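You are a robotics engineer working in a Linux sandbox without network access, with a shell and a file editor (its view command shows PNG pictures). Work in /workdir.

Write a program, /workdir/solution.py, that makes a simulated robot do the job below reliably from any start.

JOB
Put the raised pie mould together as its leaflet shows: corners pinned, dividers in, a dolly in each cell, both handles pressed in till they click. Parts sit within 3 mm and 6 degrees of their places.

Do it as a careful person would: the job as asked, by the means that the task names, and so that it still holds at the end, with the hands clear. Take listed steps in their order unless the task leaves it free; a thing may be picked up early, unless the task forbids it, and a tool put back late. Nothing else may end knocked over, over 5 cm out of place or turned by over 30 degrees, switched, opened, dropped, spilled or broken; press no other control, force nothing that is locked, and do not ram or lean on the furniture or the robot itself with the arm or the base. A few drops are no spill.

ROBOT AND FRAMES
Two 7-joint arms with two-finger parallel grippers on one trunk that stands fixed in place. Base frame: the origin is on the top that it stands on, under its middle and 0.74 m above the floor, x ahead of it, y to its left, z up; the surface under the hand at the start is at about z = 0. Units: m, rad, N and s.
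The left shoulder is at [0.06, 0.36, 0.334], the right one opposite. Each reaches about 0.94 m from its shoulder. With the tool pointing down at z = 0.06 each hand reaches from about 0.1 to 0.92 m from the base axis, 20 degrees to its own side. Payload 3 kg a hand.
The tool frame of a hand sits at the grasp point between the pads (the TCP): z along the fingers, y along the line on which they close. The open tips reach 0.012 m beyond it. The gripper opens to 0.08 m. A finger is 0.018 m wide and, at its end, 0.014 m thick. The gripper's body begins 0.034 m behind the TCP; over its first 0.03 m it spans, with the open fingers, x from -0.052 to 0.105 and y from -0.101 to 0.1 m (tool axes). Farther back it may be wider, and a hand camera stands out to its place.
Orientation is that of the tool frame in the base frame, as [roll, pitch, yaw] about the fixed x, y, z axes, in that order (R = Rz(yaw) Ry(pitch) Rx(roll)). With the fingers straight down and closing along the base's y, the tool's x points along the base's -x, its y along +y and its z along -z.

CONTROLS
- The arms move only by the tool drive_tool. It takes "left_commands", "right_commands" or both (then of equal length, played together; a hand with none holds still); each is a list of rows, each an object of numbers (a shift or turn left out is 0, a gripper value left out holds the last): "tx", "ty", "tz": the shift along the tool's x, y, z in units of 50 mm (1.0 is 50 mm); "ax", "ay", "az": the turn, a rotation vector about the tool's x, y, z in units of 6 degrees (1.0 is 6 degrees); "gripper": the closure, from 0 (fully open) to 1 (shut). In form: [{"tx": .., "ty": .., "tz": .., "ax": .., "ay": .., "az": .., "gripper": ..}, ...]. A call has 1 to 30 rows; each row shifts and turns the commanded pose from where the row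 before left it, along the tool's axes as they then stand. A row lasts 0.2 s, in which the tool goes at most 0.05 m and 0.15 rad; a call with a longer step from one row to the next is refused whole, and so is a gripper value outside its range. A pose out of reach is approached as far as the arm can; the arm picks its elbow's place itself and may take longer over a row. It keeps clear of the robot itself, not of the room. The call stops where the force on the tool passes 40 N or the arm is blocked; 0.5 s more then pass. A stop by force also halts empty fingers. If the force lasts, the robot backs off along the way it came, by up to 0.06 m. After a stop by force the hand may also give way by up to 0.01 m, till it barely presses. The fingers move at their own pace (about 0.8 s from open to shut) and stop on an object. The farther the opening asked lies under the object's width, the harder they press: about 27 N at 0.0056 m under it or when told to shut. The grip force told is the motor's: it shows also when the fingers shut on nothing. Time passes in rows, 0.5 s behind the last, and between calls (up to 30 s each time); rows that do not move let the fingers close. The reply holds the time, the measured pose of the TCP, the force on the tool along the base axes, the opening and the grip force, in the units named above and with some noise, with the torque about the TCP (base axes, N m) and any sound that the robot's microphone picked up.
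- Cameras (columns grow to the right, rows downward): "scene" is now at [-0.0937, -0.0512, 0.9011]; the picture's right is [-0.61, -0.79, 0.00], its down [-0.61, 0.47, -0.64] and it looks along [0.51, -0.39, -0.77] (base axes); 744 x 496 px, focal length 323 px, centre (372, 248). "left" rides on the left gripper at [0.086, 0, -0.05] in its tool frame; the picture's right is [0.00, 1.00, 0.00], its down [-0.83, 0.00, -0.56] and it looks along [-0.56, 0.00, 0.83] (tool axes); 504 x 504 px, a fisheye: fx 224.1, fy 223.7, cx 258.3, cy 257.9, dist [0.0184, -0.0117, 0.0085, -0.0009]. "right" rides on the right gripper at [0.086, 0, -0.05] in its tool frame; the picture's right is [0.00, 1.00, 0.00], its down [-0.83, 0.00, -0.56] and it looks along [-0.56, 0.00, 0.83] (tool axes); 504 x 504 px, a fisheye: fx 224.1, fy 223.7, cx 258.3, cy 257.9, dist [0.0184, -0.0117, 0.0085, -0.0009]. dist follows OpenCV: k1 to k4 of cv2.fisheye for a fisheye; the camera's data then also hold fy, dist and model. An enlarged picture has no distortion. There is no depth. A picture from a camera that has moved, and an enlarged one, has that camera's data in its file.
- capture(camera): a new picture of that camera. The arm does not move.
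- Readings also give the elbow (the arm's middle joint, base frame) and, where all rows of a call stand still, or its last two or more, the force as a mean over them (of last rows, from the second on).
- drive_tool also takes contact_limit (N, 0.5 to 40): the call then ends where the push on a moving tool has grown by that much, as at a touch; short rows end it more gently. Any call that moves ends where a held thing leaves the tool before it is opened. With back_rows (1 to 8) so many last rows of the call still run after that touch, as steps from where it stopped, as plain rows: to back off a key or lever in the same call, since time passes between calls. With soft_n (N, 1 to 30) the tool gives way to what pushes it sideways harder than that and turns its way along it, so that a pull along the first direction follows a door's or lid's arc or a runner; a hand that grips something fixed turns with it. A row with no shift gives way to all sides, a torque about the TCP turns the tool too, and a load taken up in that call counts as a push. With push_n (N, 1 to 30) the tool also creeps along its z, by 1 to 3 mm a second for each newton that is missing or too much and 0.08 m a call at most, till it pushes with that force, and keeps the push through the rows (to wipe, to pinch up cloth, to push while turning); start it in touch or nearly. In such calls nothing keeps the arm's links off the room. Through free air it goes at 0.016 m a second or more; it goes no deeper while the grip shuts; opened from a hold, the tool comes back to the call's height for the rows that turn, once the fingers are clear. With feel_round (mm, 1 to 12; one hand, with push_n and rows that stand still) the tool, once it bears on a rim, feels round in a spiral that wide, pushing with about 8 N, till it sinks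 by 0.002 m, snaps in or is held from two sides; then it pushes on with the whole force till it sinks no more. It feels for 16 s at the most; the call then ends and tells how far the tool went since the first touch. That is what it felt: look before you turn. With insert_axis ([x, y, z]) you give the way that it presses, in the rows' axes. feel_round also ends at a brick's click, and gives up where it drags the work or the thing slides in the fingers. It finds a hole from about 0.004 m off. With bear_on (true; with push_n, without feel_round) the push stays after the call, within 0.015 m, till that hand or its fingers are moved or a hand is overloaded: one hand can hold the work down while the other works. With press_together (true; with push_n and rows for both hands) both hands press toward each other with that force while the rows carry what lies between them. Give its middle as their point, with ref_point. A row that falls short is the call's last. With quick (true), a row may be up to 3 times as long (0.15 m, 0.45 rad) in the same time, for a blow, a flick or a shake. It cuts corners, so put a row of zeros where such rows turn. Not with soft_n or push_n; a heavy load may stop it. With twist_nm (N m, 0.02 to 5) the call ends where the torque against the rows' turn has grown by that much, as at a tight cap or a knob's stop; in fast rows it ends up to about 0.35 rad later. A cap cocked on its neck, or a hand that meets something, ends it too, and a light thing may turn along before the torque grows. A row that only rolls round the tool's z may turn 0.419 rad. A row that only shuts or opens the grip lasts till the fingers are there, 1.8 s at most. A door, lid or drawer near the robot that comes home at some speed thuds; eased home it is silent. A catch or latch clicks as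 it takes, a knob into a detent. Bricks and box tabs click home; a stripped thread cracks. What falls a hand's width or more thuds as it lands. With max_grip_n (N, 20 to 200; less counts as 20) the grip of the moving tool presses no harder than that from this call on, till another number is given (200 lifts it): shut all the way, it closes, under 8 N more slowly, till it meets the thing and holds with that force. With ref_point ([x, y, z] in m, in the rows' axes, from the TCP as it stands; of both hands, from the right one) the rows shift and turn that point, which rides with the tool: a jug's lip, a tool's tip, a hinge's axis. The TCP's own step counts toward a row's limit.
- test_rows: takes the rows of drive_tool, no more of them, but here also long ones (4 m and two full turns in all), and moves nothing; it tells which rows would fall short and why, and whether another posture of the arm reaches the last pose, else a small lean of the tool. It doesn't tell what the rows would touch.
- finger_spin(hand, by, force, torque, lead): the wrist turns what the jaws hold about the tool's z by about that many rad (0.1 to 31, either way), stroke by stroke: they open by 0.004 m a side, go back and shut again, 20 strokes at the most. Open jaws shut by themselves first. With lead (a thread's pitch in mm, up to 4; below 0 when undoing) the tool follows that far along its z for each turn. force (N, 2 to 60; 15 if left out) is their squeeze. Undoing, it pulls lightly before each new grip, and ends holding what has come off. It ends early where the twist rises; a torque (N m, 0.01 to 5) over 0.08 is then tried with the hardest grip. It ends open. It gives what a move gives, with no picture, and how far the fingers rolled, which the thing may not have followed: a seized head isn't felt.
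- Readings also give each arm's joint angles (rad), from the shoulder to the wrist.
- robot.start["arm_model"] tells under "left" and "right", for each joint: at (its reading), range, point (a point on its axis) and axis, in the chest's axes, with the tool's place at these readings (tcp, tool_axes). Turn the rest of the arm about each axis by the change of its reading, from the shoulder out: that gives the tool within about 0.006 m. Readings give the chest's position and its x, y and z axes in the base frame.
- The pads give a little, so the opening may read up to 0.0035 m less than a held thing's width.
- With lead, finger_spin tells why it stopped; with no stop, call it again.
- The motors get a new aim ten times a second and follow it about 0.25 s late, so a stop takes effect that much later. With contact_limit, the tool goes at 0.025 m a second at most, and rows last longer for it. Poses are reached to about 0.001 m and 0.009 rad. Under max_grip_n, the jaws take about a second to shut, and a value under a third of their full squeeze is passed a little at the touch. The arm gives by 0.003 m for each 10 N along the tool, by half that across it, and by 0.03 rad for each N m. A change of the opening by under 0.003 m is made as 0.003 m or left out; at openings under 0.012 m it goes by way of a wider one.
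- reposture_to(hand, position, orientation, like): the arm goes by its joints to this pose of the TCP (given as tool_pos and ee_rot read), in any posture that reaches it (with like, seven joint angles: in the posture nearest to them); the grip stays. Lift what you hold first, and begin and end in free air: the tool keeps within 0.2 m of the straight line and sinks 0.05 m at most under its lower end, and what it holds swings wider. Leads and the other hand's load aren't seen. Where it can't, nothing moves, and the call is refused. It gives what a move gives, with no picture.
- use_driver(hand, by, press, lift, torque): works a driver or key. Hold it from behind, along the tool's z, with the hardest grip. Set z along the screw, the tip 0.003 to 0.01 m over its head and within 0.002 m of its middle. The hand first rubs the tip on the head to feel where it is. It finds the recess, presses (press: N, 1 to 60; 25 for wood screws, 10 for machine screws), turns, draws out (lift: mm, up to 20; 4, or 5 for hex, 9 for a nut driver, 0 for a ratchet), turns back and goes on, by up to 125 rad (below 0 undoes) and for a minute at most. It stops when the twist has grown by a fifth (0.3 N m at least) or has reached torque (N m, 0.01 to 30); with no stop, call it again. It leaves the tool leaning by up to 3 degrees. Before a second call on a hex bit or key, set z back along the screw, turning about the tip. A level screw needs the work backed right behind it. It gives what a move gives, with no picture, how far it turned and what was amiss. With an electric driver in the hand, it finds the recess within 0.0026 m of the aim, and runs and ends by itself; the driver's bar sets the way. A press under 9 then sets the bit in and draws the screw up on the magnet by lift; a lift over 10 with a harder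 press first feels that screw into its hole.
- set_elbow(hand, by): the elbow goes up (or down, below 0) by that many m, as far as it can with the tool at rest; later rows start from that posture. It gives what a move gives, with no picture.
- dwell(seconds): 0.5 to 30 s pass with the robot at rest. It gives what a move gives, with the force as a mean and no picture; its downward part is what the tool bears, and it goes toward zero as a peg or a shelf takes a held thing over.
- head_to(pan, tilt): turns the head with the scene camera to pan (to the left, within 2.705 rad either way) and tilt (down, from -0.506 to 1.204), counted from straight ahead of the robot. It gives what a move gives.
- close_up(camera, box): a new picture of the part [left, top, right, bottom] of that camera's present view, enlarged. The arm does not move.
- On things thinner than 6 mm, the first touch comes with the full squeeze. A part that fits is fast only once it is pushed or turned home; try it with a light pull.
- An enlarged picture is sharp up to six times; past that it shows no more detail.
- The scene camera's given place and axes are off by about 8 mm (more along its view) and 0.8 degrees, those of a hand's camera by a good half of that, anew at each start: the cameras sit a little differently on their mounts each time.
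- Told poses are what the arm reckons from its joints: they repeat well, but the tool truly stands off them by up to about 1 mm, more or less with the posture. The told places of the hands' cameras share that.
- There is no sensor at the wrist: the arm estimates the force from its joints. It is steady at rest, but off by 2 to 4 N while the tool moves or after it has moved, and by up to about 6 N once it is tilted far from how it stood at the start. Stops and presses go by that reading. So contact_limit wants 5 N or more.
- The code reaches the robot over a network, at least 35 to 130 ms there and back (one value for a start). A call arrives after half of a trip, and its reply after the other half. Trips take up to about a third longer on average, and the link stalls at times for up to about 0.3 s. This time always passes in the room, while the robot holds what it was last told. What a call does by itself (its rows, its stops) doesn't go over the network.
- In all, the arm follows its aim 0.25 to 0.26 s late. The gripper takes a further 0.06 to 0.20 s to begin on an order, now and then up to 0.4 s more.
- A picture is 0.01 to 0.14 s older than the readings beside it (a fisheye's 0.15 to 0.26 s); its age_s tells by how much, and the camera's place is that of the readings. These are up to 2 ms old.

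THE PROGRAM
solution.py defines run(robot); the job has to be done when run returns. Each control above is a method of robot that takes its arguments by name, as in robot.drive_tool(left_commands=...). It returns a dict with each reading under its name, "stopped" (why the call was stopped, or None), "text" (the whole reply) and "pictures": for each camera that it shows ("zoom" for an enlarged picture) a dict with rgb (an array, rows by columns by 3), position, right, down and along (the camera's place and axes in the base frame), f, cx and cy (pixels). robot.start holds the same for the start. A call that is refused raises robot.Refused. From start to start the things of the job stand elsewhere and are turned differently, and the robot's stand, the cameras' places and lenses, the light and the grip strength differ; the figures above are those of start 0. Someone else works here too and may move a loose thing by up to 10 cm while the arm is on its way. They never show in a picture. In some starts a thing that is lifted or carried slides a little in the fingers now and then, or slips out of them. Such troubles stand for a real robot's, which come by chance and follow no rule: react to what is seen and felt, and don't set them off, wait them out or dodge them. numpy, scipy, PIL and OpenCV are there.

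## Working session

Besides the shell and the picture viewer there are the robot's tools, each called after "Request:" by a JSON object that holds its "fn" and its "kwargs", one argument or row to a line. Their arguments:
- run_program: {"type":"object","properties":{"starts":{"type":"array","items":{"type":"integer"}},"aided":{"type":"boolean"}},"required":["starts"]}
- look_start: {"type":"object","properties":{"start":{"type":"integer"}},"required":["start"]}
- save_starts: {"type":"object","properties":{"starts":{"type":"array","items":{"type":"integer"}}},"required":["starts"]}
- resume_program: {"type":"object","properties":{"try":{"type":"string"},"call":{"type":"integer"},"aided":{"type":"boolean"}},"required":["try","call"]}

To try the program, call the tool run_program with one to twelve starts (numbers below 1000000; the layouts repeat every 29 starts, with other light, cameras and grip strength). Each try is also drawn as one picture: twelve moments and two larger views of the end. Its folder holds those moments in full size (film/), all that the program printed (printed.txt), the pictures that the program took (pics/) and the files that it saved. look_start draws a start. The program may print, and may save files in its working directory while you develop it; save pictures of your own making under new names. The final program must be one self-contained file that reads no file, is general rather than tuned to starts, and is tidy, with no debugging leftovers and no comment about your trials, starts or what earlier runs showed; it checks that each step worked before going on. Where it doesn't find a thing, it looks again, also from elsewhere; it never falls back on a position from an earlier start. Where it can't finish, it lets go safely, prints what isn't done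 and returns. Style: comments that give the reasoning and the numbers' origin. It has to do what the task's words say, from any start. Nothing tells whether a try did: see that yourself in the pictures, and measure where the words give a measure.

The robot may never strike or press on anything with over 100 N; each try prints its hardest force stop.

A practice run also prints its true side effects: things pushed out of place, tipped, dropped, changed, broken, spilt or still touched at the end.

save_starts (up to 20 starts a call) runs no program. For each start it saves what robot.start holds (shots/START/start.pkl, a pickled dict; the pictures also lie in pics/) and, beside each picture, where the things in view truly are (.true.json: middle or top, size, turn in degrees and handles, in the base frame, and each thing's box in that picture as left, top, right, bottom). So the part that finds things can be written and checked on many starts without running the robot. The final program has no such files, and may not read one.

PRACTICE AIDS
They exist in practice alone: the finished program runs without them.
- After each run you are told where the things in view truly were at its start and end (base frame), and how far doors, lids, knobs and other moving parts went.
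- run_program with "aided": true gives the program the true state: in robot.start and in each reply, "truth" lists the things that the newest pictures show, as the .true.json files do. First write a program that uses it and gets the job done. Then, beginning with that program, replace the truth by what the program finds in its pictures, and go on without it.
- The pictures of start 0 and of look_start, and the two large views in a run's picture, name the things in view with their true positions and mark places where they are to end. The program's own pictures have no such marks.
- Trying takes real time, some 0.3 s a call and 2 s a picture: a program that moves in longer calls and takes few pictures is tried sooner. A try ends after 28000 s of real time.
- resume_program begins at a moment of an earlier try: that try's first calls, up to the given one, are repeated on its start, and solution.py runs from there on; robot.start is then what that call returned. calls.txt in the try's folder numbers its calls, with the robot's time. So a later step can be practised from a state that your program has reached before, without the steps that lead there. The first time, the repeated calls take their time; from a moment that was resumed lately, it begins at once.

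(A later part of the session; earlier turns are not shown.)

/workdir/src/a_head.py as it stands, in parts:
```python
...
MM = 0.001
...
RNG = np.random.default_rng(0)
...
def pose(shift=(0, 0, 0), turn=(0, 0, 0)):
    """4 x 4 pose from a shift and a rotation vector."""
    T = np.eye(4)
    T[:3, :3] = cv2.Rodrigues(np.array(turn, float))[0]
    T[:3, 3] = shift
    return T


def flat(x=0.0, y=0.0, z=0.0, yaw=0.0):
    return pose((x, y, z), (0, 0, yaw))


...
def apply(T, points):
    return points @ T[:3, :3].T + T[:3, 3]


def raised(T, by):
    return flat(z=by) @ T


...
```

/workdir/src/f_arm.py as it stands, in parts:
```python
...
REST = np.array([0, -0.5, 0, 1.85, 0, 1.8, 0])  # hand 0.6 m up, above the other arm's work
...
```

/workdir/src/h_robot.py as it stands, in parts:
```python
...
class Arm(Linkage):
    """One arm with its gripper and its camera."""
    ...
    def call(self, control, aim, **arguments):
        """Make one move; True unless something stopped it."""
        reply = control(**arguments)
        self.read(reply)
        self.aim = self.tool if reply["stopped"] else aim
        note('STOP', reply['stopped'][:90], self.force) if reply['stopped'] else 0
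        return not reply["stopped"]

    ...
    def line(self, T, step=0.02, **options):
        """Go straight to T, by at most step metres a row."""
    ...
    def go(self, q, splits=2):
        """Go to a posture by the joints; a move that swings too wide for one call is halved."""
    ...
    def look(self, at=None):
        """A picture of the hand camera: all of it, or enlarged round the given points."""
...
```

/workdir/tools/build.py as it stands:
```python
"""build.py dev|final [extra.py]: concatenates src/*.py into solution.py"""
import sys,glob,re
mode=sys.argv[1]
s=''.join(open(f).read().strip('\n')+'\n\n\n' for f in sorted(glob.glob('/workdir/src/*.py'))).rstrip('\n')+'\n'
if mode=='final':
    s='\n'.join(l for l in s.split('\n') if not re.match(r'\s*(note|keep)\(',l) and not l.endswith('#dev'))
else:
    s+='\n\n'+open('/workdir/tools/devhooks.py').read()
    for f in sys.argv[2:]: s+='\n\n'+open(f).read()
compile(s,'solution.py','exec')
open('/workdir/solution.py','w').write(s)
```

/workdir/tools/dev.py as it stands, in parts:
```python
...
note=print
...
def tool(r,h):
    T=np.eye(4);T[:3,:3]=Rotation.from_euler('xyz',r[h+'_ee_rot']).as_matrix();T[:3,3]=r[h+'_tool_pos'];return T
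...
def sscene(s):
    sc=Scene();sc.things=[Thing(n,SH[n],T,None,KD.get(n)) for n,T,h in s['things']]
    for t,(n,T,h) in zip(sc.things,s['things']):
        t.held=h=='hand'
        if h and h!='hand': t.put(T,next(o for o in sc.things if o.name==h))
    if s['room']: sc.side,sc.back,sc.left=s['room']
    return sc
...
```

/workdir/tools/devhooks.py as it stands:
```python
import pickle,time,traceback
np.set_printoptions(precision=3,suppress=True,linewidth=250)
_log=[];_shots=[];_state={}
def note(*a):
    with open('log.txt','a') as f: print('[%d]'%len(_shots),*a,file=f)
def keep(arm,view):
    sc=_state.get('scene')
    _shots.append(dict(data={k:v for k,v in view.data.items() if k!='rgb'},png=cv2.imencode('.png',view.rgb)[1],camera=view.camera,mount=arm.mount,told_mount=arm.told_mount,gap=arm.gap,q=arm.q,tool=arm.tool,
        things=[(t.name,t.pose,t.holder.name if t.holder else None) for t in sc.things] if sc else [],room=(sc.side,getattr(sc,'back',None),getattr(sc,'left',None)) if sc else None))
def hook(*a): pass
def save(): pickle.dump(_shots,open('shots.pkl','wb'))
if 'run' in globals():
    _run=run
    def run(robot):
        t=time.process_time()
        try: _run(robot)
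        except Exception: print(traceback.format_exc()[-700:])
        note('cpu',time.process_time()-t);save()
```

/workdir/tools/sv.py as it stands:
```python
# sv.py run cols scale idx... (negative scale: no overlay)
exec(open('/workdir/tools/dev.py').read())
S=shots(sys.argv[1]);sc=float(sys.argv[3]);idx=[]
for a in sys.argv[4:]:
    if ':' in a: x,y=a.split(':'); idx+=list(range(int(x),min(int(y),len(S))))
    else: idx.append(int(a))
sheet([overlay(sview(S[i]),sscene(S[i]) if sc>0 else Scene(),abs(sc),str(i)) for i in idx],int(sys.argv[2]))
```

```bash
cd /workdir && grep -v "miss\|route\|fit base\|fit rack\|fit block" runs/010_start4/log.txt | cut -c1-200 | awk -F'[][]' '$2>=31' | cut -c1-150; echo; grep -v "route" runs/010_start28/log.txt | awk -F'[][]' '($2>=20 && $2<=23) || $2>=53' | cut -c1-150
```

```text
[31]    fit pin [ -0.1  -0.2   1.  -25.6  26.9  -4.9] sup 0.86 n 132
[31]    seat [ 0.135 -0.537  0.281] [-2.  -0.2  1. ]
[32]    fit pin [-1.   0.6 -1.6  0.6 19.2  1.5] sup 0.88 n 104
[32] pin [-0.09  -0.032] cost 0.8 lean 0.20 [-0.6 -0.2  0.4  2.6  0.3  0.9  0.8] [-0.1 -0.3  0.8  2.6  0.4  0.9  0.4]
[34]    fit pin [  0.   -0.3  -0.1 -23.4  -3.6   0.6] sup 0.84 n 176
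[34]    gap 0.0125 [-0.8  0.5  1.4]
[34]    lifted 0.0125 [-0.4 -0.4  0.1]
[36]    fit pin [-1.2  0.   0.5 10.7 20.3  2. ] sup 0.81 n 140
[36]    seat [-0.489 -0.5    0.351] [-0.6 -1.   0. ]
[37]    fit pin [ -1.2  -1.5   0.4 -13.7   7.2  -1.1] sup 0.89 n 131
[37] pin [0.09  0.032] cost 0.6 lean 0.20 [-0.5 -0.3  0.2  2.7  0.1  0.9  0.1] [-0.1 -0.3  0.3  2.7  0.2  0.9  0.1]
[39]    fit pin [  0.6   0.6  -0.4  24.3 -17.3  -0. ] sup 0.84 n 176
[39]    gap 0.0125 [-1.6 -0.9  1. ]
[39]    lifted 0.0125 [-1.3 -0.9  0.3]
[41]    fit pin [ -0.6  -0.2   0.4  -0.5 -24.9  -0.1] sup 0.88 n 143
[41]    seat [-0.192 -0.124 -0.897] [-0.2 -1.6  1.7]
[42]    fit pin [-0.3  0.  -0.4  4.3 -0.2  1.4] sup 0.91 n 117
[42] pin [ 0.09  -0.032] cost 1.5 lean 0.30 [-0.5 -0.1  0.3  2.5 -0.   1.  -0.2] [-0.8 -0.8  1.1  2.8  0.7  1.3 -0.3]
[44]    fit pin [  0.9   0.2  -0.5   1.5 -26.3   4.6] sup 0.91 n 205
[44]    gap 0.0129 [-0.9 -1.4  2.1]
[44]    lifted 0.0129 [-0.7 -0.4  0.4]
[46]    fit pin [-1.  -0.1  0.3 27.1 12.2  8.3] sup 0.88 n 161
[46] STOP stopped in row 1 (right hand): the force on the tool changed by as much as was asked; the  [-1.2  1.4  2.4]
[46]    seat [-0.274 -0.049 -0.11 ] [-1.2  1.4  2.4]
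[47]    fit pin [-0.1 -0.2  0.3 -3.1 10.8  3.1] sup 0.90 n 136
[47] divider [-0.03  0.  ] cost 0.9 lean 0.10 [-0.1  0.8  1.6  2.3 -0.9  1.2  0.3] [ 0.  -0.3  0.5  2.7  0.3  0.8  0.3]
[49]    fit divider [ 0.3 -0.  -0.1 -0.4 -4.8  0.4] sup 0.90 n 215
[49]    gap 0.003 [ 0.4 -1.1 -0.4]
[49]    lifted 0.003 [-0.4  0.1 -2.5]
[49] refused it found no way there; nothing moved [-0.056  0.761  1.552  2.314 -0.883  1.143  0.3  ] [-0.328 -0.167  0.955  1.909  0.515  1.402  0.33 
[51]    fit divider [ 0.9  0.1 -0.  -4.6 -7.2 -8.6] sup 0.92 n 210
[51]    seat [ 0.065 -0.069 -0.033] [ 0.3 -0.3  0.6]
[52]    fit divider [ 2.1 -0.   3.3 -3.2  6.7 -2.6] sup 0.95 n 197
[52] divider [0.03 0.  ] cost 1.2 lean 0.20 [-0.5  0.8  1.8  2.6 -0.9  1.2  0.3] [-0.2 -0.4  0.6  2.7  0.3  1.   0.1]
[54]    fit divider [ 0.3 -0.   0.  -0.5 -4.1  0.9] sup 0.87 n 211
[54]    gap 0.003 [-1.1 -0.5  0.2]
[54]    lifted 0.003 [ 0.5 -0.1 -1.4]
[54] refused it found no way there; nothing moved [-0.784  0.538  1.714  2.272 -0.374  1.258  0.44 ] [-0.384 -0.421  1.359  2.611  0.32   1.629  0.903
[54] off posture [-0.022  0.102  0.023  0.001 -0.072  0.006  0.08 ]
[54] refused it found no way there; nothing moved [-0.606  0.161  1.56   2.442 -0.099  1.45   0.752] [-0.384 -0.421  1.359  2.611  0.32   1.629  0.903
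[56]    fit divider [-0.3  0.2 -0.   1.4  4.8 -2.3] sup 0.93 n 200
[56]    seat [ 0.026 -0.048 -0.353] [ 0.2  0.  -0.4]
[57]    fit divider [ -0.5  -1.2  -0.  -13.   -4.1   7.7] sup 0.93 n 148
[57] dolly [-0.06  0.  ] cost 1.2 lean 0.30 [-0.1 -0.8  1.1  2.8  0.7  1.3 -0.3] [ 0.  -0.2  0.6  2.6 -0.1  0.9 -0.8]
[58]    fit dolly [  3.7  -2.4  -0.2   0.5   0.6 -11.6] sup 0.72 n 115
[59]    fit dolly [  2.2   0.9  -3.1   3.6  -6.8 -34.6] sup 0.69 n 296
[59]    gap 0.0261 [-1.9 -0.4  2.4]
[59]    lifted 0.0261 [-0.2 -0.7 -0.2]
[61]    fit dolly [-1.9  0.1  0.6 -5.5  0.4 -4.8] sup 0.73 n 196
[61]    seat [-0.269  0.032 -0.684] [-1.1 -0.5 -1.2]
[62]    fit dolly [-0.6  0.3 -3.6 14.7 24.5 -0.5] sup 0.67 n 260
[62] dolly [0. 0.] cost 2.7 lean 0.60 [-0.9  0.8  2.1  2.8 -0.4  1.4  0.7] [-1.7  0.4  2.4  2.7 -0.9  1.2 -0.7]
[63]    fit dolly [ 4.6 -2.6 -0.2  0.5  0.9 12.6] sup 0.68 n 116
[64]    fit dolly [ 0.8  0.8 -2.8  5.2 -3.6 20.1] sup 0.63 n 259
[64]    gap 0.0261 [-2.6 -0.3  0.3]
[64]    lifted 0.0261 [-2.4  0.8 -1.1]
[66]    fit dolly [-1.3  0.1  0.8  9.  16.1  6.6] sup 0.76 n 160
[66]    seat [-0.659 -0.304 -0.706] [-2.4  0.3 -2.6]
[67]    fit dolly [  1.2   1.3  -1.7  -3.6 -20.1  10.2] sup 0.67 n 254
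[67] dolly [0.06 0.  ] cost 2.6 lean -0.35 [-1.6 -1.   1.4  2.8  1.   0.8  0.4] [-0.6 -0.8  1.1  2.8  0.4  1.   1.7]
[68]    fit dolly [ 0.5 -4.4 -1.1 -0.8  1.5 -4.2] sup 0.72 n 143
[69]    fit dolly [-3.2 -0.9 -2.1 -2.2 -0.2  8.4] sup 0.72 n 227
[69]    gap 0.0261 [-1.1  1.4 -0.3]
[69]    lifted 0.0261 [-1.5 -0.6 -1.9]
[71]    fit dolly [ 0.7 -0.1 -0.9 -0.1  7.6 -1.8] sup 0.81 n 150
[71]    seat [-0.015  0.214 -0.121] [-2.  -1.5 -0.8]
[72]    fit dolly [-1.5  0.4 -1.1  6.  42.1  3.7] sup 0.74 n 116
[72] handle [-0.12  0.  ] cost 2.0 lean 0.30 [-0.1 -0.3  0.   2.8 -0.   0.9 -0. ] [ 0.3  0.1  0.5  2.5 -0.3  0.9 -0.5]
[74]    fit handle [-0.6  1.1 -1.9 10.9  6.2  1. ] sup 0.93 n 81
[74]    gap 0.0479 [-0.3  0.2  2.3]
[74]    lifted 0.0479 [-2.1  0.   1.1]
[76]    fit handle [-0.7 -0.  -0.8 -1.6 -4.7  0.7] sup 1.00 n 39
[76] STOP stopped in row 1 (right hand): the force on the tool changed by as much as was asked; the  [-1.   1.   0.9]
[76]    seat [0.154 0.25  0.242] [-1.   1.   0.9]
[76]    press [0.185 0.25  0.042] [-1.8  1.1  8.7] []
[76]    press [-0.183  0.381 -0.856] [-4.1 -0.3 15.9] []
[76]    press [-0.183  0.381 -0.856] [-8.  -2.4 22.6] []
[76]    press [-0.086  0.484 -0.956] [-10.5  -4.9  32. ] []
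[77]    fit handle [-0.5  0.6 -0.9 -3.7  0.2 -1.9] sup 0.99 n 58
[77] handle [0.12 0.  ] cost 2.2 lean 0.60 [-0.3 -0.1  0.   2.6 -0.1  1.2 -0.2] [-1.4 -0.9  1.3  2.8  1.4  1.5  0.5]
[77] off posture [ 0.088  0.005 -0.089 -0.007 -0.008  0.005  0.008]
[79]    fit handle [  0.5  -0.    0.5  12.9 -18.7  -7.7] sup 0.97 n 121
[79]    gap 0.0479 [-1.6 -0.1  3. ]
[79]    lifted 0.0479 [-2.4 -0.5  2.9]
[79] off posture [ 0.034  0.083 -0.03   0.003 -0.032 -0.081  0.01 ]
[81]    fit handle [ -0.5  -0.    0.7   7.4 -25.6  -5.2] sup 0.90 n 90
[81] STOP stopped in row 1 (right hand): the force on the tool changed by as much as was asked; the  [0.4 1.  2.7]
[81]    seat [-0.636 -0.218  5.993] [0.4 1.  2.7]
[81]    press [-0.482 -0.162  5.99 ] [ 1.7  1.5 13.5] []
[81]    press [-0.483  0.02   5.787] [ 0.6  2.7 25.2] []
[81]    press [-0.484  0.872  5.584] [-0.5  2.8 35.5] []
[81] STOP stopped in row 2 (right hand): the force on the tool passed its limit at 45 N (the reading [-0.1  0.5  1.7]
[81]    press [-0.851  1.409  4.983] [-0.1  0.5  1.7] []
[82]    fit handle [-0.   0.2 -0.9 11.5  0.3  0.5] sup 0.96 n 121
[83] cpu 47.121285465

[20]    fit rack [ 0.1  0.4 -0.5  2.5 -2.1  3.8] sup 0.87 n 1076
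[20]    fit long wall [-0.6  0.1 -0.2  1.4  6.6 -0.6] sup 0.91 n 306
[20]       miss [-0.2 -0.5 -0. ] [0. 4. 0.] [ 0.4 -1.4  0.6]
[20]    gap 0.004 [ 0.3 -1.   0.6]
[20]    lifted 0.004 [ 0.7 -0.2 -1. ]
[21]    fit base [ 1.   0.6 -0.2 -1.1 -0.2 -1.7] sup 0.92 n 365
[22]    fit long wall [ 0.1  0.3 -1.2 -3.9 -9.6  4.4] sup 0.90 n 282
[22]    fit base [-0.9 -0.2 -0.2  1.   2.2 -0.5] sup 0.93 n 428
[22]       miss [-0.2  0.7 -0.2] [ 2.  0. -3.] [ 0.9 -0.5  0.4]
[22]       miss [ 0.1 -0.9  0.4] [ 2.  0. -3.] [ 0.9 -0.8 -0.3]
[22]       miss [-0.6 -0.3 -0.5] [ 2.  0. -3.] [ 0.7 -0.9 -0.7]
[22]       miss [0.3 0.6 0.2] [ 2.  0. -3.] [ 0.4 -0.9 -0.6]
[22]       miss [ 0.3 -0.8 -0.5] [ 2.  0. -3.] [ 0.6 -0.4 -0.4]
[22]       miss [0.6 0.1 0.3] [ 2.  0. -3.] [-0.6  0.2 -0.3]
[22]       miss [-1.   0.  -0.3] [ 2.  0. -3.] [ 0.  -0.4 -0.6]
[22]       miss [ 0.  -0.4  0.4] [ 2.  0. -3.] [ 0.  -0.3  0.1]
[22]       miss [ 0.8  0.5 -0.3] [ 2.  0. -3.] [ 0.1 -0.4  0. ]
[22]       miss [-0.6  0.1 -0. ] [ 2.  0. -3.] [-0.3 -0.5 -0.2]
[22] STOP stopped in row 1 (right hand): the force on the tool changed by as much as was asked; the  [ 0.  -0.6  0.8]
[22]    seat [-0.811  0.074  9.414] [ 0.  -0.6  0.8]
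[23]    fit base [ 0.2 -0.2 -0.5 13.7  2.2  0.1] sup 0.85 n 962
[23]    fit long wall [-1.4  0.7  6.1 14.  13.6  0.5] sup 0.89 n 332
[23] long wall [ 0.    -0.032] cost 0.7 lean 0.20 [ 1.  -0.2 -0.3  2.7 -0.3  0.8 -0.6] [ 1.6  1.2 -1.8  2.8  1.3  1.6  0.2]
[53]    fit base [-0.5 -0.5 -0.3  0.   4.1  0. ] sup 0.77 n 1648
[53]    fit divider [ 0.4  0.  -0.3  0.9 -5.  -1.5] sup 0.93 n 139
[53] divider [-0.03  0.  ] cost 2.9 lean 0.60 [ 1.6 -0.6 -0.5  2.9 -0.4  1.4 -0.1] [ 1.  -0.1 -1.   2.5 -0.2  1.3 -0.1]
[54]    fit rack [ 0.9  5.6  0.2 -0.5  0.5 -6.2] sup 0.78 n 194
[55]    fit rack [-0.2  5.3 -0.2  2.8  2.1  6.3] sup 0.69 n 295
[55]    fit divider [ -0.5   0.8  -0.  -18.1  -7.7 -12.7] sup 0.51 n 66
[55] STOP stopped in row 3 (right hand): the force on the tool changed by as much as was asked; the  [ 0.5 -0.3  1.1]
[55]       miss [  4.7   0.5 -20.1] [-0.  4. -2.] [ 0.5 -0.3  1.1]
[55] cpu 29.534778168
```

View /workdir/runs/010_start4/film.png

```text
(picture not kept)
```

```bash
cd /workdir && cat > exp/e7.py <<'EOF'
def run(robot):
    arm,left=Arm(robot,'right'),Arm(robot,'left')
    left.go(np.r_[left.q[0],-.3,0,2.1,0,1.3,left.q[6]]);left.go(REST)
    P=np.array([0,0,.06]);out=[]
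    for q in([0.3,-0.2,0.2,2.6,-0.2,0.7,-0.9],[-0.5,-0.8,1.2,2.7,0.7,0.9,-1.5]):
        arm.go(np.array(q));T0=arm.aim
        for mode in range(4):
            for rep in range(2):
                arm.line(raised(T0,.02));T=flat(*RNG.normal(size=2)*.001)@T0
                miss=lambda:apply(T,P)-apply(arm.tool,P)
                arm.line(T,.01 if mode<3 else .002);m=[miss()]
                for k in range(4):
                    if mode in(0,3): arm.line(arm.aim)
                    if mode==1: arm.line(pose(miss()*.5)@arm.aim)
                    if mode==2: arm.call(robot.dwell,arm.aim,seconds=1.)
                    m.append(miss())
                print(mode,' | '.join('%4.1f %4.1f %4.1f'%tuple(x*1000) for x in m))
    print(arm.text)
EOF
python tools/build.py dev exp/e7.py; grep -n "" runs/010_start4/calls.txt | tail -60 | awk '{printf "%s %s %s; ", $1,$2,$4}'; python tools/sv.py 010_start4 3 1.3 74 76 77 79 81 82
```

```text
371:371 452.8 drive_tool; 372:372 453.6 drive_tool; 373:373 454.3 drive_tool; 374:374 457.4 drive_tool; 375:375 458.4 drive_tool; 376:376 459.8 drive_tool; 377:377 459.8 close_up; 378:378 461.9 drive_tool; 379:379 463.8 drive_tool; 380:380 466.9 reposture_to; 381:381 466.9 capture; 382:382 468.6 drive_tool; 383:383 468.7 close_up; 384:384 470.7 drive_tool; 385:385 472.4 drive_tool; 386:386 474.1 drive_tool; 387:387 475.8 drive_tool; 388:388 477.5 reposture_to; 389:389 477.6 capture; 390:390 479.8 drive_tool; 391:391 479.8 close_up; 392:392 481.2 drive_tool; 393:393 482.0 drive_tool; 394:394 483.5 drive_tool; 395:395 484.5 drive_tool; 396:396 485.5 drive_tool; 397:397 486.4 drive_tool; 398:398 487.4 drive_tool; 399:399 488.2 drive_tool; 400:400 489.2 drive_tool; 401:401 490.6 drive_tool; 402:402 490.7 close_up; 403:403 492.8 drive_tool; 404:404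 495.9 drive_tool; 405:405 498.3 reposture_to; 406:406 498.4 capture; 407:407 500.1 drive_tool; 408:408 500.1 close_up; 409:409 502.1 drive_tool; 410:410 503.6 drive_tool; 411:411 505.1 drive_tool; 412:412 506.9 drive_tool; 413:413 508.6 drive_tool; 414:414 511.5 reposture_to; 415:415 511.6 capture; 416:416 513.9 drive_tool; 417:417 513.9 close_up; 418:418 515.2 drive_tool; 419:419 516.3 drive_tool; 420:420 517.3 drive_tool; 421:421 518.3 drive_tool; 422:422 519.3 drive_tool; 423:423 520.3 drive_tool; 424:424 521.1 drive_tool; 425:425 522.6 drive_tool; 426:426 523.9 drive_tool; 427:427 524.0 close_up; 428:428 526.1 drive_tool; 429:429 529.3 reposture_to; 430:430 529.4 capture; Traceback (most recent call last):
  File "/workdir/tools/sv.py", line 7, in <module>
    sheet([overlay(sview(S[i]),sscene(S[i]) if sc>0 else Scene(),abs(sc),str(i)) for i in idx],int(sys.argv[2]))
                               ~~~~~~^^^^^^
  File "<string>", line 60, in sscene
StopIteration
```

Request:
{"fn": "run_program", "kwargs": {
  "starts": [4],
  "aided": true
}}

```text
start 4: the program ran to its end; ended at 111 s after 100 calls; force stops 0; side effects: none; picture: runs/011_start4/film.png
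truly, at the start (base frame, m): mould base middle [0.378, -0.201, 0.007], turned -92.0 degrees; long mould wall middle [0.261, 0.079, 0.044], turned -80.0 degrees; short mould wall middle [0.192, 0.124, 0.044], turned -80.0 degrees; copper divider middle [0.133, 0.113, 0.048], turned -80.0 degrees; long mould wall middle [0.32, 0.09, 0.044], turned -80.0 degrees; short mould wall middle [0.212, 0.014, 0.044], turned -80.0 degrees; copper divider middle [0.153, 0.003, 0.048], turned -80.0 degrees; corner pin middle [0.402, -0.405, 0.048], turned -92.0 degrees; corner pin middle [0.4, -0.449, 0.048], turned -92.0 degrees; corner pin middle [0.448, -0.406, 0.048], turned -92.0 degrees; corner pin middle [0.446, -0.449, 0.048], turned -92.0 degrees; pie dolly middle [0.105, -0.142, 0.045], turned -143.0 degrees; pie dolly middle [0.239, -0.141, 0.045], turned 30.0 degrees; pie dolly middle [0.407, -0.535, 0.045], turned 96.0 degrees; mould handle middle [0.358, -0.384, 0.043], turned -2.0 degrees; mould handle middle [0.355, -0.466, 0.043], turned -2.0 degrees
truly, at the end (base frame, m): mould base middle [0.378, -0.201, 0.007], turned -92.0 degrees; long mould wall middle [0.261, 0.079, 0.044], turned -80.0 degrees; short mould wall middle [0.192, 0.124, 0.044], turned -80.0 degrees; copper divider middle [0.133, 0.113, 0.048], turned -80.0 degrees; long mould wall middle [0.32, 0.09, 0.044], turned -80.0 degrees; short mould wall middle [0.212, 0.014, 0.044], turned -80.0 degrees; copper divider middle [0.153, 0.003, 0.048], turned -80.0 degrees; corner pin middle [0.402, -0.405, 0.048], turned -92.0 degrees; corner pin middle [0.448, -0.406, 0.048], turned -92.0 degrees; corner pin middle [0.446, -0.449, 0.048], turned -92.0 degrees; pie dolly middle [0.105, -0.142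, 0.045], turned -143.0 degrees; pie dolly middle [0.239, -0.141, 0.045], turned 30.0 degrees; pie dolly middle [0.407, -0.535, 0.045], turned 96.0 degrees; mould handle middle [0.358, -0.384, 0.043], turned -2.0 degrees; pie mould leaflet middle [0.618, -0.263, 0.133], turned -88.0 degrees; pin block middle [0.404, -0.427, 0.016], turned -92.0 degrees
0  0.6 -0.3  0.3 |  0.4 -0.3 -0.0 |  0.4 -0.3 -0.0 |  0.4 -0.3 -0.0 |  0.4 -0.3  0.1
0  0.8  0.1 -0.0 |  0.6  0.1 -0.3 |  0.6  0.1 -0.3 |  0.6  0.1 -0.3 |  0.6  0.1 -0.3
1 -0.0  0.0 -0.0 |  0.1  0.1 -0.4 |  0.1  0.1 -0.4 |  0.1  0.1 -0.4 |  0.1  0.3  1.1
1  0.5  0.5 -0.1 |  0.1 -0.9 -0.3 |  0.5  0.6 -0.1 | -0.4  0.1 -0.2 | -0.5  0.1 -0.3
2  0.3 -0.4 -0.0 |  0.3 -0.2 -0.0 |  0.3 -0.2 -0.0 |  0.3 -0.2 -0.0 |  0.3 -0.2 -0.0
2  0.3  0.3  0.3 |  0.2  0.3 -0.0 |  0.2  0.3 -0.0 |  0.2  0.3 -0.0 |  0.2  0.3 -0.0
3 -0.5 -0.1  0.3 | -0.5 -0.1  0.2 | -0.5 -0.1  0.2 | -0.5 -0.1  0.2 | -0.5 -0.1  0.2
3 -1.1 -0.5  0.3 | -1.2 -0.5  0.3 | -1.2 -0.5  0.3 | -1.2 -0.5  0.3 | -1.2 -0.5  0.3
0 -0.1 -0.6 -0.2 | -0.0 -0.6  0.1 | -0.0 -0.6  0.1 | -0.0 -0.6  0.1 | -0.0 -0.6  0.1
0 -0.1 -0.7 -0.2 | -0.1 -0.6 -0.4 | -0.1 -0.6 -0.3 | -0.1 -0.6 -0.3 | -0.1 -0.6 -0.3
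1  0.3 -0.3 -0.3 |  0.4 -0.4  1.0 | -0.6 -0.1 -0.2 |  0.5 -0.4  0.0 |  0.5 -0.4  0.0
1  0.4 -1.1  0.3 |  0.7  0.1  0.4 | -0.4  0.1  0.6 | -0.4  0.2 -0.7 |  0.3  0.1  0.3
2  0.7 -0.0  0.6 |  0.5 -0.4  0.2 |  0.5 -0.4  0.2 |  0.5 -0.4  0.2 |  0.5 -0.4  0.2
2  0.4 -0.7  1.0 |  0.4 -0.8  0.8 |  0.4 -0.8  0.8 |  0.4 -0.8  0.8 |  0.4 -0.8  0.8
3  0.8 -0.9  1.2 |  0.8 -0.9  1.1 |  0.8 -0.9  1.1 |  0.8 -0.9  1.1 |  0.8 -0.9  1.1
3  0.2 -0.6  1.1 |  0.2 -0.5  1.3 |  0.2 -0.5  1.2 |  0.2 -0.5  1.2 |  0.2 -0.5  1.2
time: 110.7
left_tool_pos: [0.4241, 0.3602, 0.6076]
left_ee_rot: [3.141, -0.007, -3.141]
left_wrist_force: [-0.6, -0.3, -0.4]
left_mean force: [-0.61, -0.23, -0.4]
left_wrist_torque: [0.05, -0.05, -0.03]
left_finger_gap: 0.0799
left_grip_force: 0.0
left_joint angles: [0.002, -0.501, -0.002, 1.852, 0.0, 1.798, 0.0]
left_elbow: [-0.0191, 0.3599, 0.6509]
right_tool_pos: [0.3849, -0.1575, 0.2266]
right_ee_rot: [-3.014, -0.157, -1.555]
right_wrist_force: [-0.8, -0.2, -0.1]
right_mean force: [-0.73, -0.18, -0.07]
right_wrist_torque: [0.01, -0.11, 0.09]
right_finger_gap: 0.0799
right_grip_force: 0.1
right_joint angles: [-0.45, -0.731, 1.155, 2.712, 0.623, 0.855, -1.44]
right_elbow: [-0.075, -0.2109, 0.5921]
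right joints allow a turn about the tool's z of: [2.094, -2.793]
chest position: [-0.0001, 0.0, 0.334]
chest axes: [[1.0, 0.0, 0.0], [0.0, 1.0, 0.0], [0.0, 0.0, 1.0]]
head pan, tilt: [-0.25, 1.082]
```

View /workdir/view/a.png

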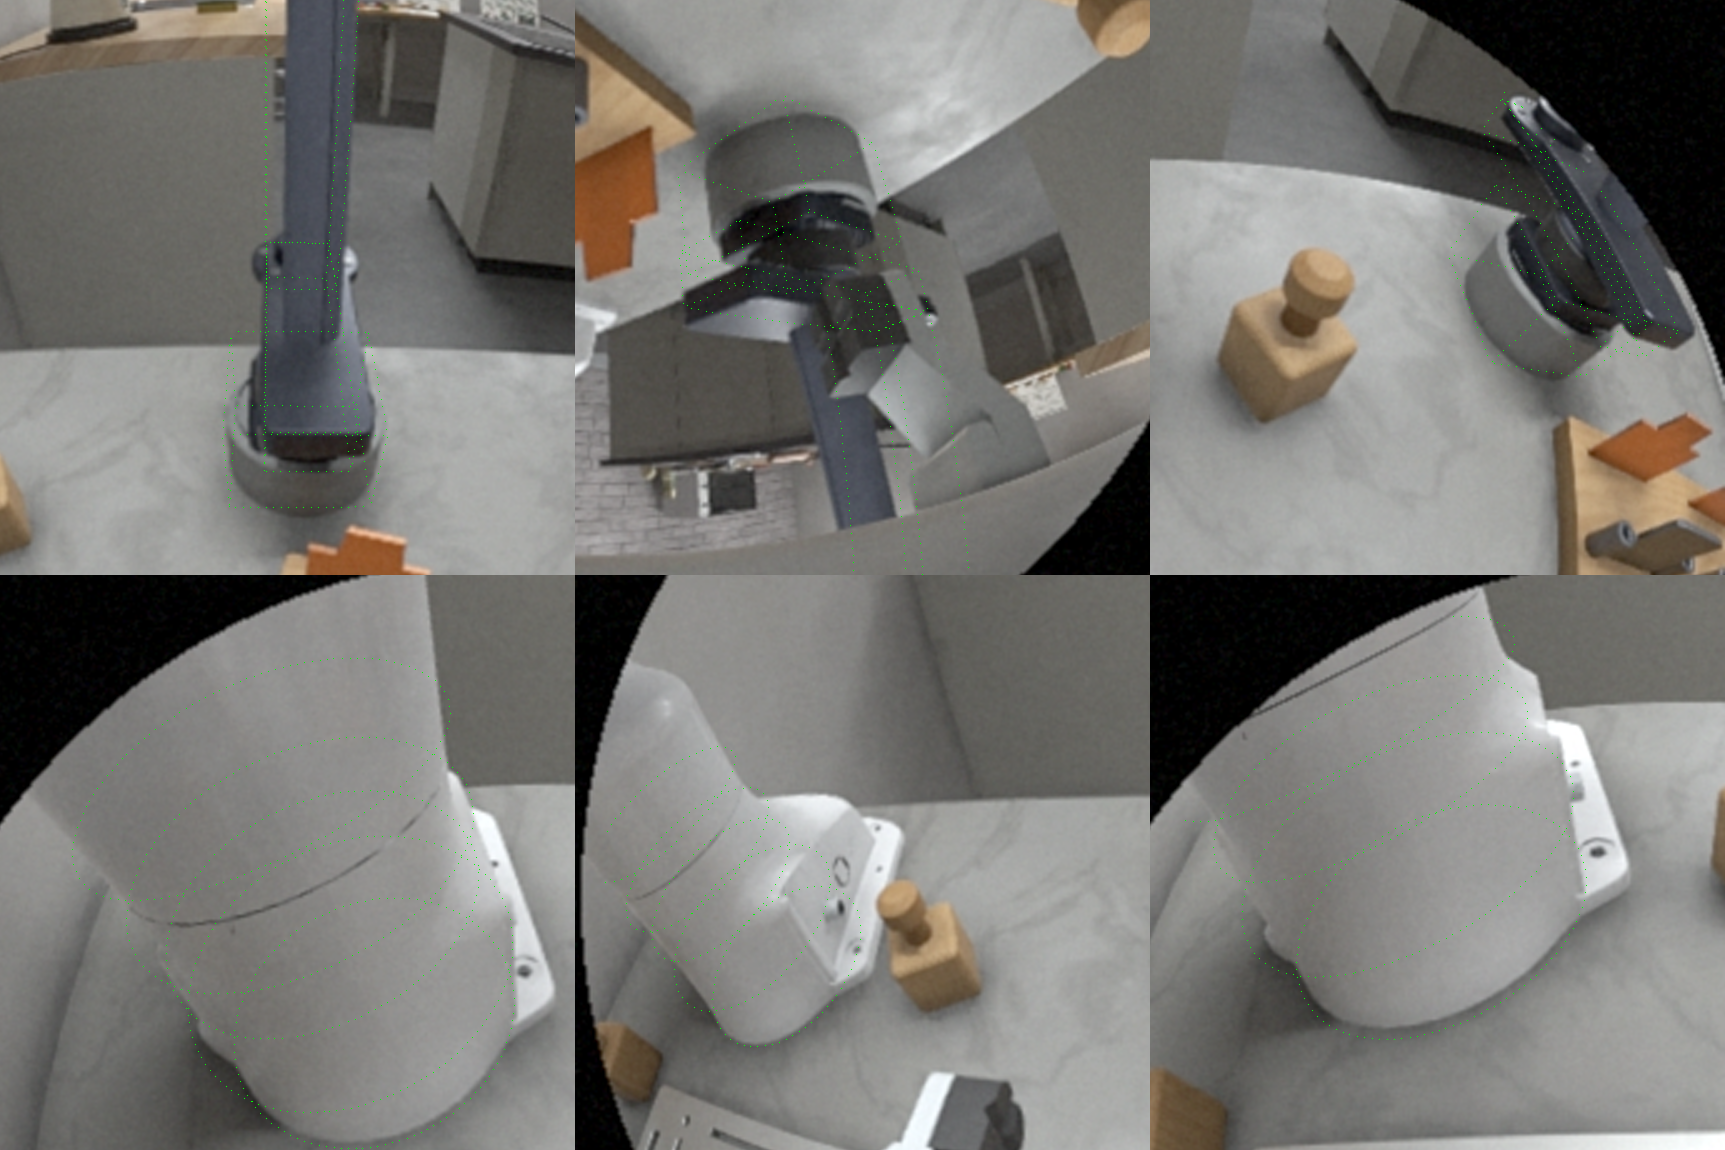

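```bash
cd /workdir && sed -i "s/h=='hand'/h=='right'/; s/h!='hand'/h!='right'/" tools/dev.py && cat > exp/e7.py <<'EOF'
def run(robot):
    arm,left=Arm(robot,'right'),Arm(robot,'left')
    left.go(np.r_[left.q[0],-.3,0,2.1,0,1.3,left.q[6]]);left.go(REST)
    P=np.array([0,0,.06]);out=[]
    for q in([0.0,-0.2,0.0,2.6,0,0.7,0],[-0.5,-0.8,1.2,2.7,0.7,0.9,-1.5]):
        arm.go(np.array(q));T0=arm.aim
        for ax in range(2):
            m=[]
            for d in [.25]*6+[-.25]*8+[1,1,-1,-1,3,-3]:
                arm.line(pose(np.eye(3)[ax]*d*MM)@arm.aim);m.append((arm.tool[:3,3]-arm.aim[:3,3])*1000)
            for k in range(3): note(ax,k,' '.join('%4.1f'%x[k] for x in m))
        for kw in({},dict(contact_limit=8)):
            m=[]
            for d in [20,-5,-5,-5,-2,-2,-2,-1,-1,10,-5,-5,-2,-2]:
                arm.line(raised(arm.aim,d*MM),**kw);m.append((arm.tool[:3,3]-arm.aim[:3,3])*1000)
            for k in range(3): note('z',k,' '.join('%4.1f'%x[k] for x in m))
EOF
python tools/build.py dev exp/e7.py; python tools/sv.py 010_start4 3 1.3 74 76 77 79 81 82
```

```text
(no output)
```

Request:
{"fn": "run_program", "kwargs": {
  "starts": [4],
  "aided": true
}}

```text
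start 4: the program ran to its end; ended at 116 s after 140 calls; force stops 0; side effects: none; picture: runs/012_start4/film.png
truly, at the start (base frame, m): mould base middle [0.378, -0.201, 0.007], turned -92.0 degrees; long mould wall middle [0.261, 0.079, 0.044], turned -80.0 degrees; short mould wall middle [0.192, 0.124, 0.044], turned -80.0 degrees; copper divider middle [0.133, 0.113, 0.048], turned -80.0 degrees; long mould wall middle [0.32, 0.09, 0.044], turned -80.0 degrees; short mould wall middle [0.212, 0.014, 0.044], turned -80.0 degrees; copper divider middle [0.153, 0.003, 0.048], turned -80.0 degrees; corner pin middle [0.402, -0.405, 0.048], turned -92.0 degrees; corner pin middle [0.4, -0.449, 0.048], turned -92.0 degrees; corner pin middle [0.448, -0.406, 0.048], turned -92.0 degrees; corner pin middle [0.446, -0.449, 0.048], turned -92.0 degrees; pie dolly middle [0.105, -0.142, 0.045], turned -143.0 degrees; pie dolly middle [0.239, -0.141, 0.045], turned 30.0 degrees; pie dolly middle [0.407, -0.535, 0.045], turned 96.0 degrees; mould handle middle [0.358, -0.384, 0.043], turned -2.0 degrees; mould handle middle [0.355, -0.466, 0.043], turned -2.0 degrees
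truly, at the end (base frame, m): mould base middle [0.378, -0.201, 0.007], turned -92.0 degrees; long mould wall middle [0.261, 0.079, 0.044], turned -80.0 degrees; short mould wall middle [0.192, 0.124, 0.044], turned -80.0 degrees; copper divider middle [0.133, 0.113, 0.048], turned -80.0 degrees; long mould wall middle [0.32, 0.09, 0.044], turned -80.0 degrees; short mould wall middle [0.212, 0.014, 0.044], turned -80.0 degrees; copper divider middle [0.153, 0.003, 0.048], turned -80.0 degrees; corner pin middle [0.402, -0.405, 0.048], turned -92.0 degrees; corner pin middle [0.448, -0.406, 0.048], turned -92.0 degrees; corner pin middle [0.446, -0.449, 0.048], turned -92.0 degrees; pie dolly middle [0.105, -0.142, 0.045], turned -143.0 degrees; pie dolly middle [0.239, -0.141, 0.045], turned 30.0 degrees; pie dolly middle [0.407, -0.535, 0.045], turned 96.0 degrees; mould handle middle [0.358, -0.384, 0.043], turned -2.0 degrees; pie mould leaflet middle [0.618, -0.263, 0.133], turned -88.0 degrees; pin block middle [0.404, -0.427, 0.016], turned -92.0 degrees
```

```bash
cd /workdir && cat runs/012_start4/log.txt
```

```text
[0] 0 0 -0.5 -0.0 -0.3 -0.5 -0.8 -1.0 -0.7 -0.5 -0.2 -0.0  0.2  0.1  0.3  0.6 -0.4  0.1  0.1  0.2  0.3  0.3
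[0] 0 1  0.0 -0.3 -0.2 -0.2 -0.2 -0.2 -0.2 -0.2 -0.2 -0.2 -0.2 -0.1 -0.2 -0.2 -0.2 -0.6 -0.2 -0.1  0.3 -0.2
[0] 0 2  0.1  0.2  0.2  0.2  0.2  0.2  0.2  0.2  0.2  0.2  0.2  0.1  0.0  0.0  0.0  0.2  0.0  0.0 -0.2  0.0
[0] 1 0  0.3  0.3  0.3  0.5  0.5  0.5  0.5  0.5  0.5  0.5  0.2  0.2  0.2  0.2  0.2  0.2  0.2 -0.1  0.1  0.1
[0] 1 1 -0.3 -0.7 -0.8 -0.1 -0.4 -0.7 -0.4 -0.2  0.1  0.3 -0.6 -0.4 -0.1  0.1 -0.9 -0.6  0.4  0.3  0.7  0.2
[0] 1 2 -0.2 -0.2 -0.2 -0.3 -0.3 -0.3 -0.3 -0.3 -0.3 -0.3 -0.1 -0.1 -0.2 -0.1 -0.2 -0.1 -0.1 -0.2  0.0 -0.4
[0] z 0 -0.1 -0.1 -0.0  0.4  0.3  0.2  0.2  0.1 -0.0 -0.1 -0.1 -0.1 -0.1 -0.0
[0] z 1  0.1  0.2  0.1  0.1  0.0  0.1  0.1  0.0  0.0  0.0 -0.1  0.0  0.0 -0.1
[0] z 2  0.5 -0.1 -0.1  0.0 -0.4 -0.5 -0.4 -0.6  0.5 -0.4  0.2  0.1  0.1 -0.1
[0] z 0 -0.4 -0.3 -0.2 -0.2  0.2  0.1  0.1  0.2  0.1 -0.0  0.4  0.1  0.2  0.5
[0] z 1 -0.1 -0.1 -0.4 -0.2 -0.3 -0.2 -0.3 -0.3 -0.3 -0.4 -0.2 -0.7 -0.5 -0.1
[0] z 2 -0.2 -0.1  0.4 -0.1 -0.6  0.3 -0.2  0.0 -0.2 -0.3 -0.6  0.3  0.1 -0.6
[0] 0 0 -0.4 -0.7 -0.9 -0.3 -0.5 -0.8 -0.5 -0.3 -0.0  0.2 -0.2  0.0  0.3  0.5  0.5  0.4  0.3 -0.3 -0.1 -0.2
[0] 0 1 -0.1 -0.1 -0.1 -0.5 -0.5 -0.5 -0.5 -0.5 -0.5 -0.5 -0.2 -0.1 -0.1 -0.1 -0.5  0.3  0.4 -0.4 -0.2 -0.4
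[0] 0 2 -0.1 -0.1 -0.1 -0.3 -0.3 -0.3 -0.3 -0.3 -0.3 -0.3 -0.1 -0.1 -0.1 -0.1 -0.4 -0.3 -0.2 -0.6 -0.3 -0.3
[0] 1 0 -0.2  0.1  0.0  0.1  0.1  0.1  0.1  0.1  0.1  0.1  0.1 -0.1 -0.1 -0.1  0.2  0.6  0.2  0.0 -0.4  0.1
[0] 1 1 -0.5  0.1 -0.2 -0.5 -0.7 -1.0 -0.7 -0.5 -0.2  0.0  0.3 -0.5 -0.1  0.1  0.3  0.0  0.0  0.2  0.1  0.1
[0] 1 2 -0.3 -0.4 -0.4 -0.4 -0.4 -0.4 -0.4 -0.4 -0.4 -0.4 -0.4 -0.3 -0.2 -0.3 -0.1  0.5  0.4 -0.5 -0.1 -0.1
[0] z 0 -0.5 -0.1 -0.2  0.0 -0.3 -0.4 -0.3 -0.3 -0.1 -0.2  0.2  0.4  0.0  0.0
[0] z 1  0.0  0.2  0.1  0.5  0.3  0.3  0.4  0.5  0.3  0.1  0.4  0.5  0.5  0.3
[0] z 2 -0.1  0.3 -0.1 -0.1 -0.1 -0.2 -0.2 -0.2 -0.4  0.0 -0.2  0.4  0.1  0.1
[0] z 0 -0.2  0.1  0.4  0.2  0.3  0.3  0.2  0.1  0.2  0.4  0.3  0.1  0.4  0.3
[0] z 1  0.2  0.2  0.2  0.1  0.2  0.4  0.3  0.0 -0.1  0.1  0.2  0.3  0.1  0.2
[0] z 2 -0.5 -0.1 -0.6 -0.1 -0.2 -0.4 -0.3 -0.5 -0.6 -0.5  0.0 -0.4 -0.2 -0.5
```

View /workdir/view/a.png

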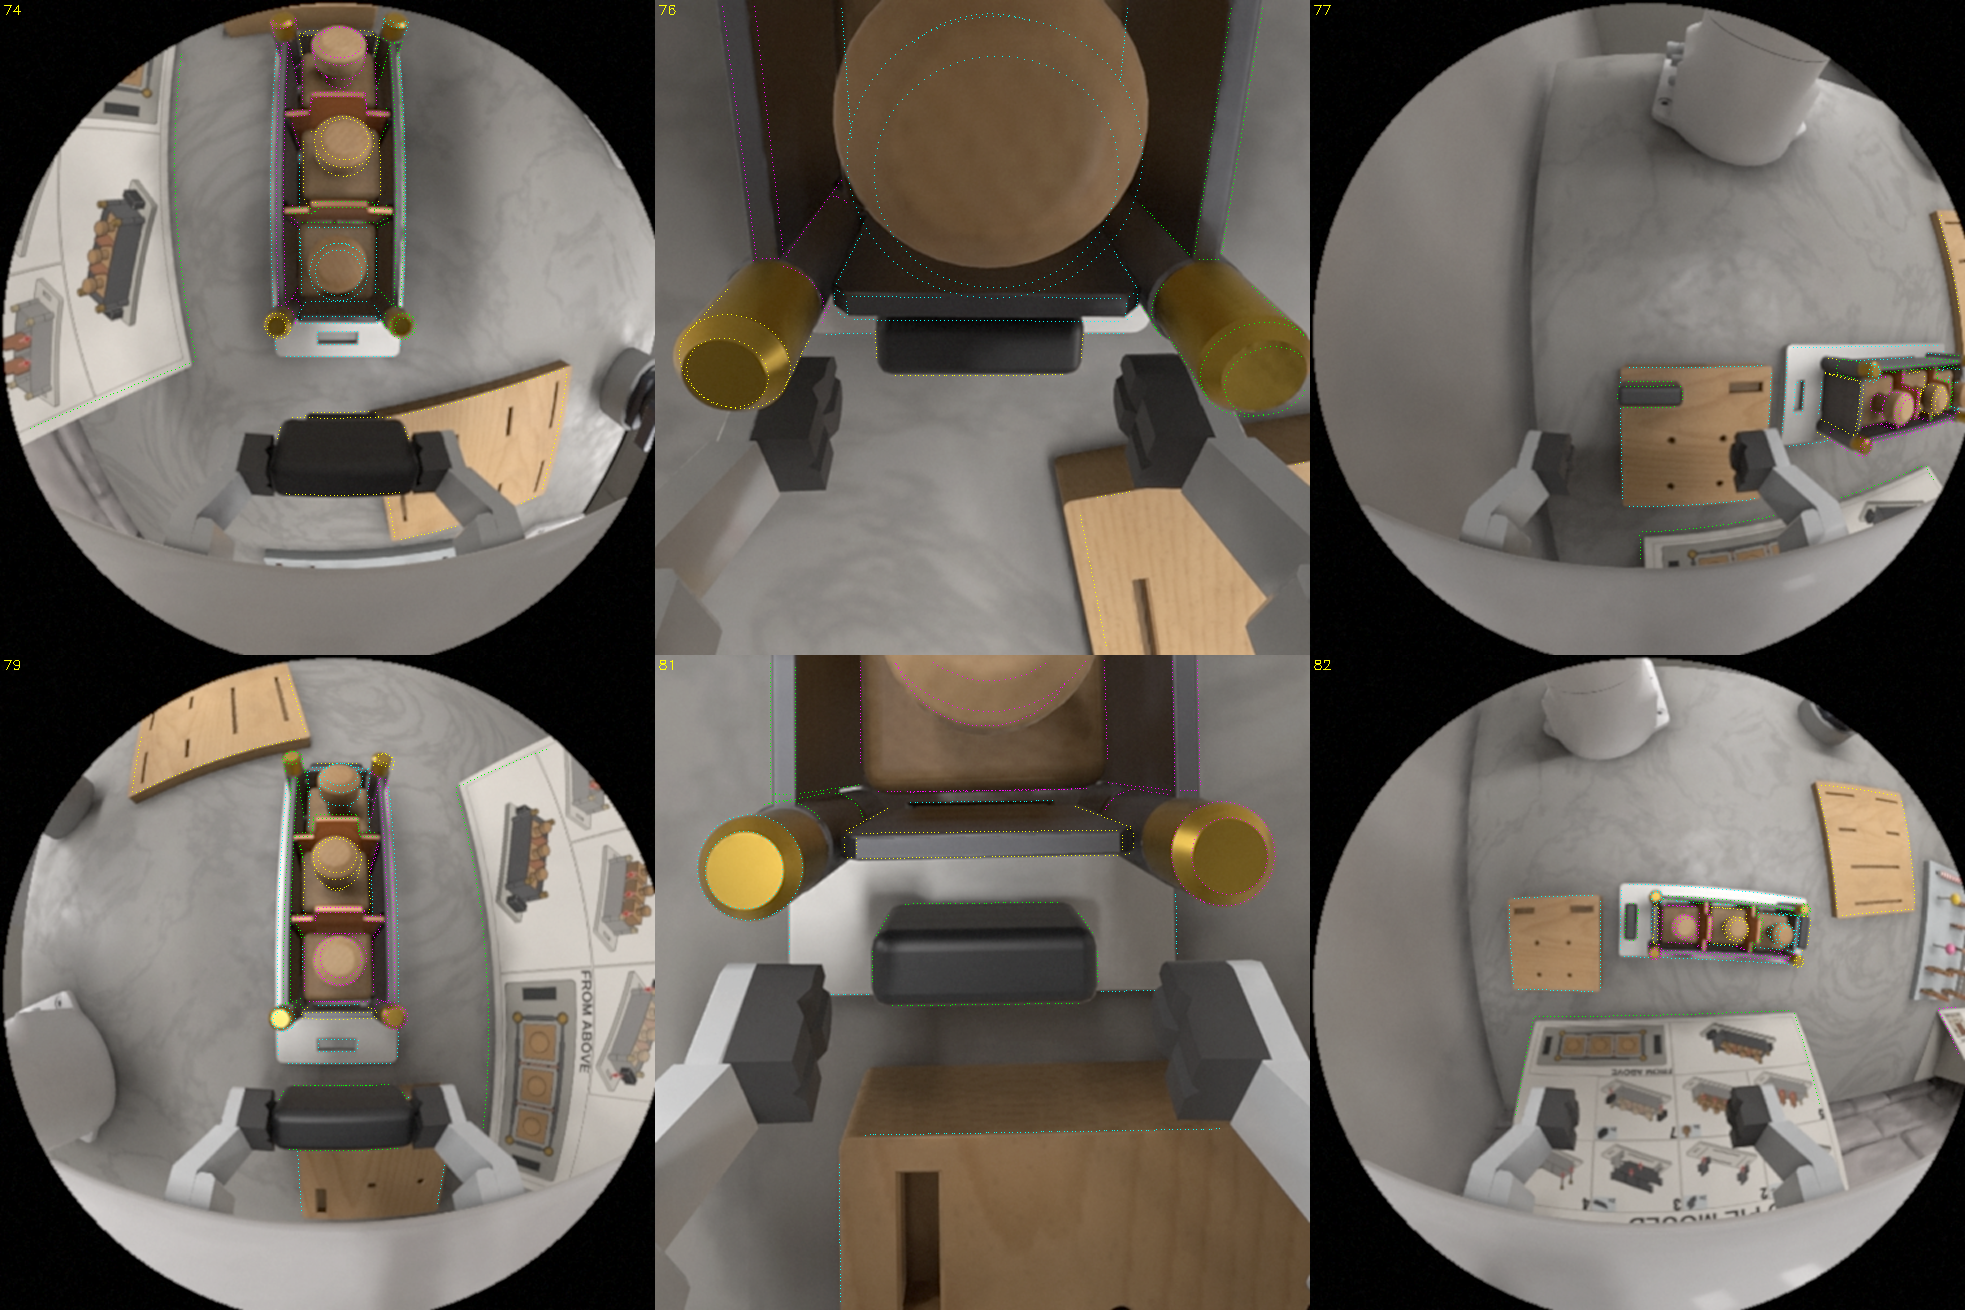

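```bash
cd /workdir && cat > exp/e8.py <<'EOF'
def run(robot):
    st=dict(robot.start);st['pictures']={h:robot.capture(camera=h)['pictures'][h] for h in('right','left')};robot.start=st
    arm,left=Arm(robot,'right'),Arm(robot,'left')
    std={l.split(':')[0] for l in arm.text.split('\n')}
    def show(t): note(t,arm.tool[:3,3]*1000,arm.aim[2,3]*1000,arm.force,[l for l in arm.text.split('\n') if l.split(':')[0] not in std or 'right_wrist_t' in l])
    show('start')
    arm.line(raised(arm.aim,-.006));show('a')
    for i in range(22):
        arm.line(raised(arm.aim,-.001));show(i)
        if arm.force[2]>27: break
    arm.look(apply(arm.tool,np.array([(.04,.04,.03),(-.04,-.04,0)])))
    for i in range(14):
        arm.line(raised(arm.aim,.001));show(-i)
        if arm.force[2]<-8: break
    arm.look(apply(arm.tool,np.array([(.04,.04,.03),(-.04,-.04,0)])))
    save()
EOF
python tools/build.py dev exp/e8.py
```

```text
(no output)
```

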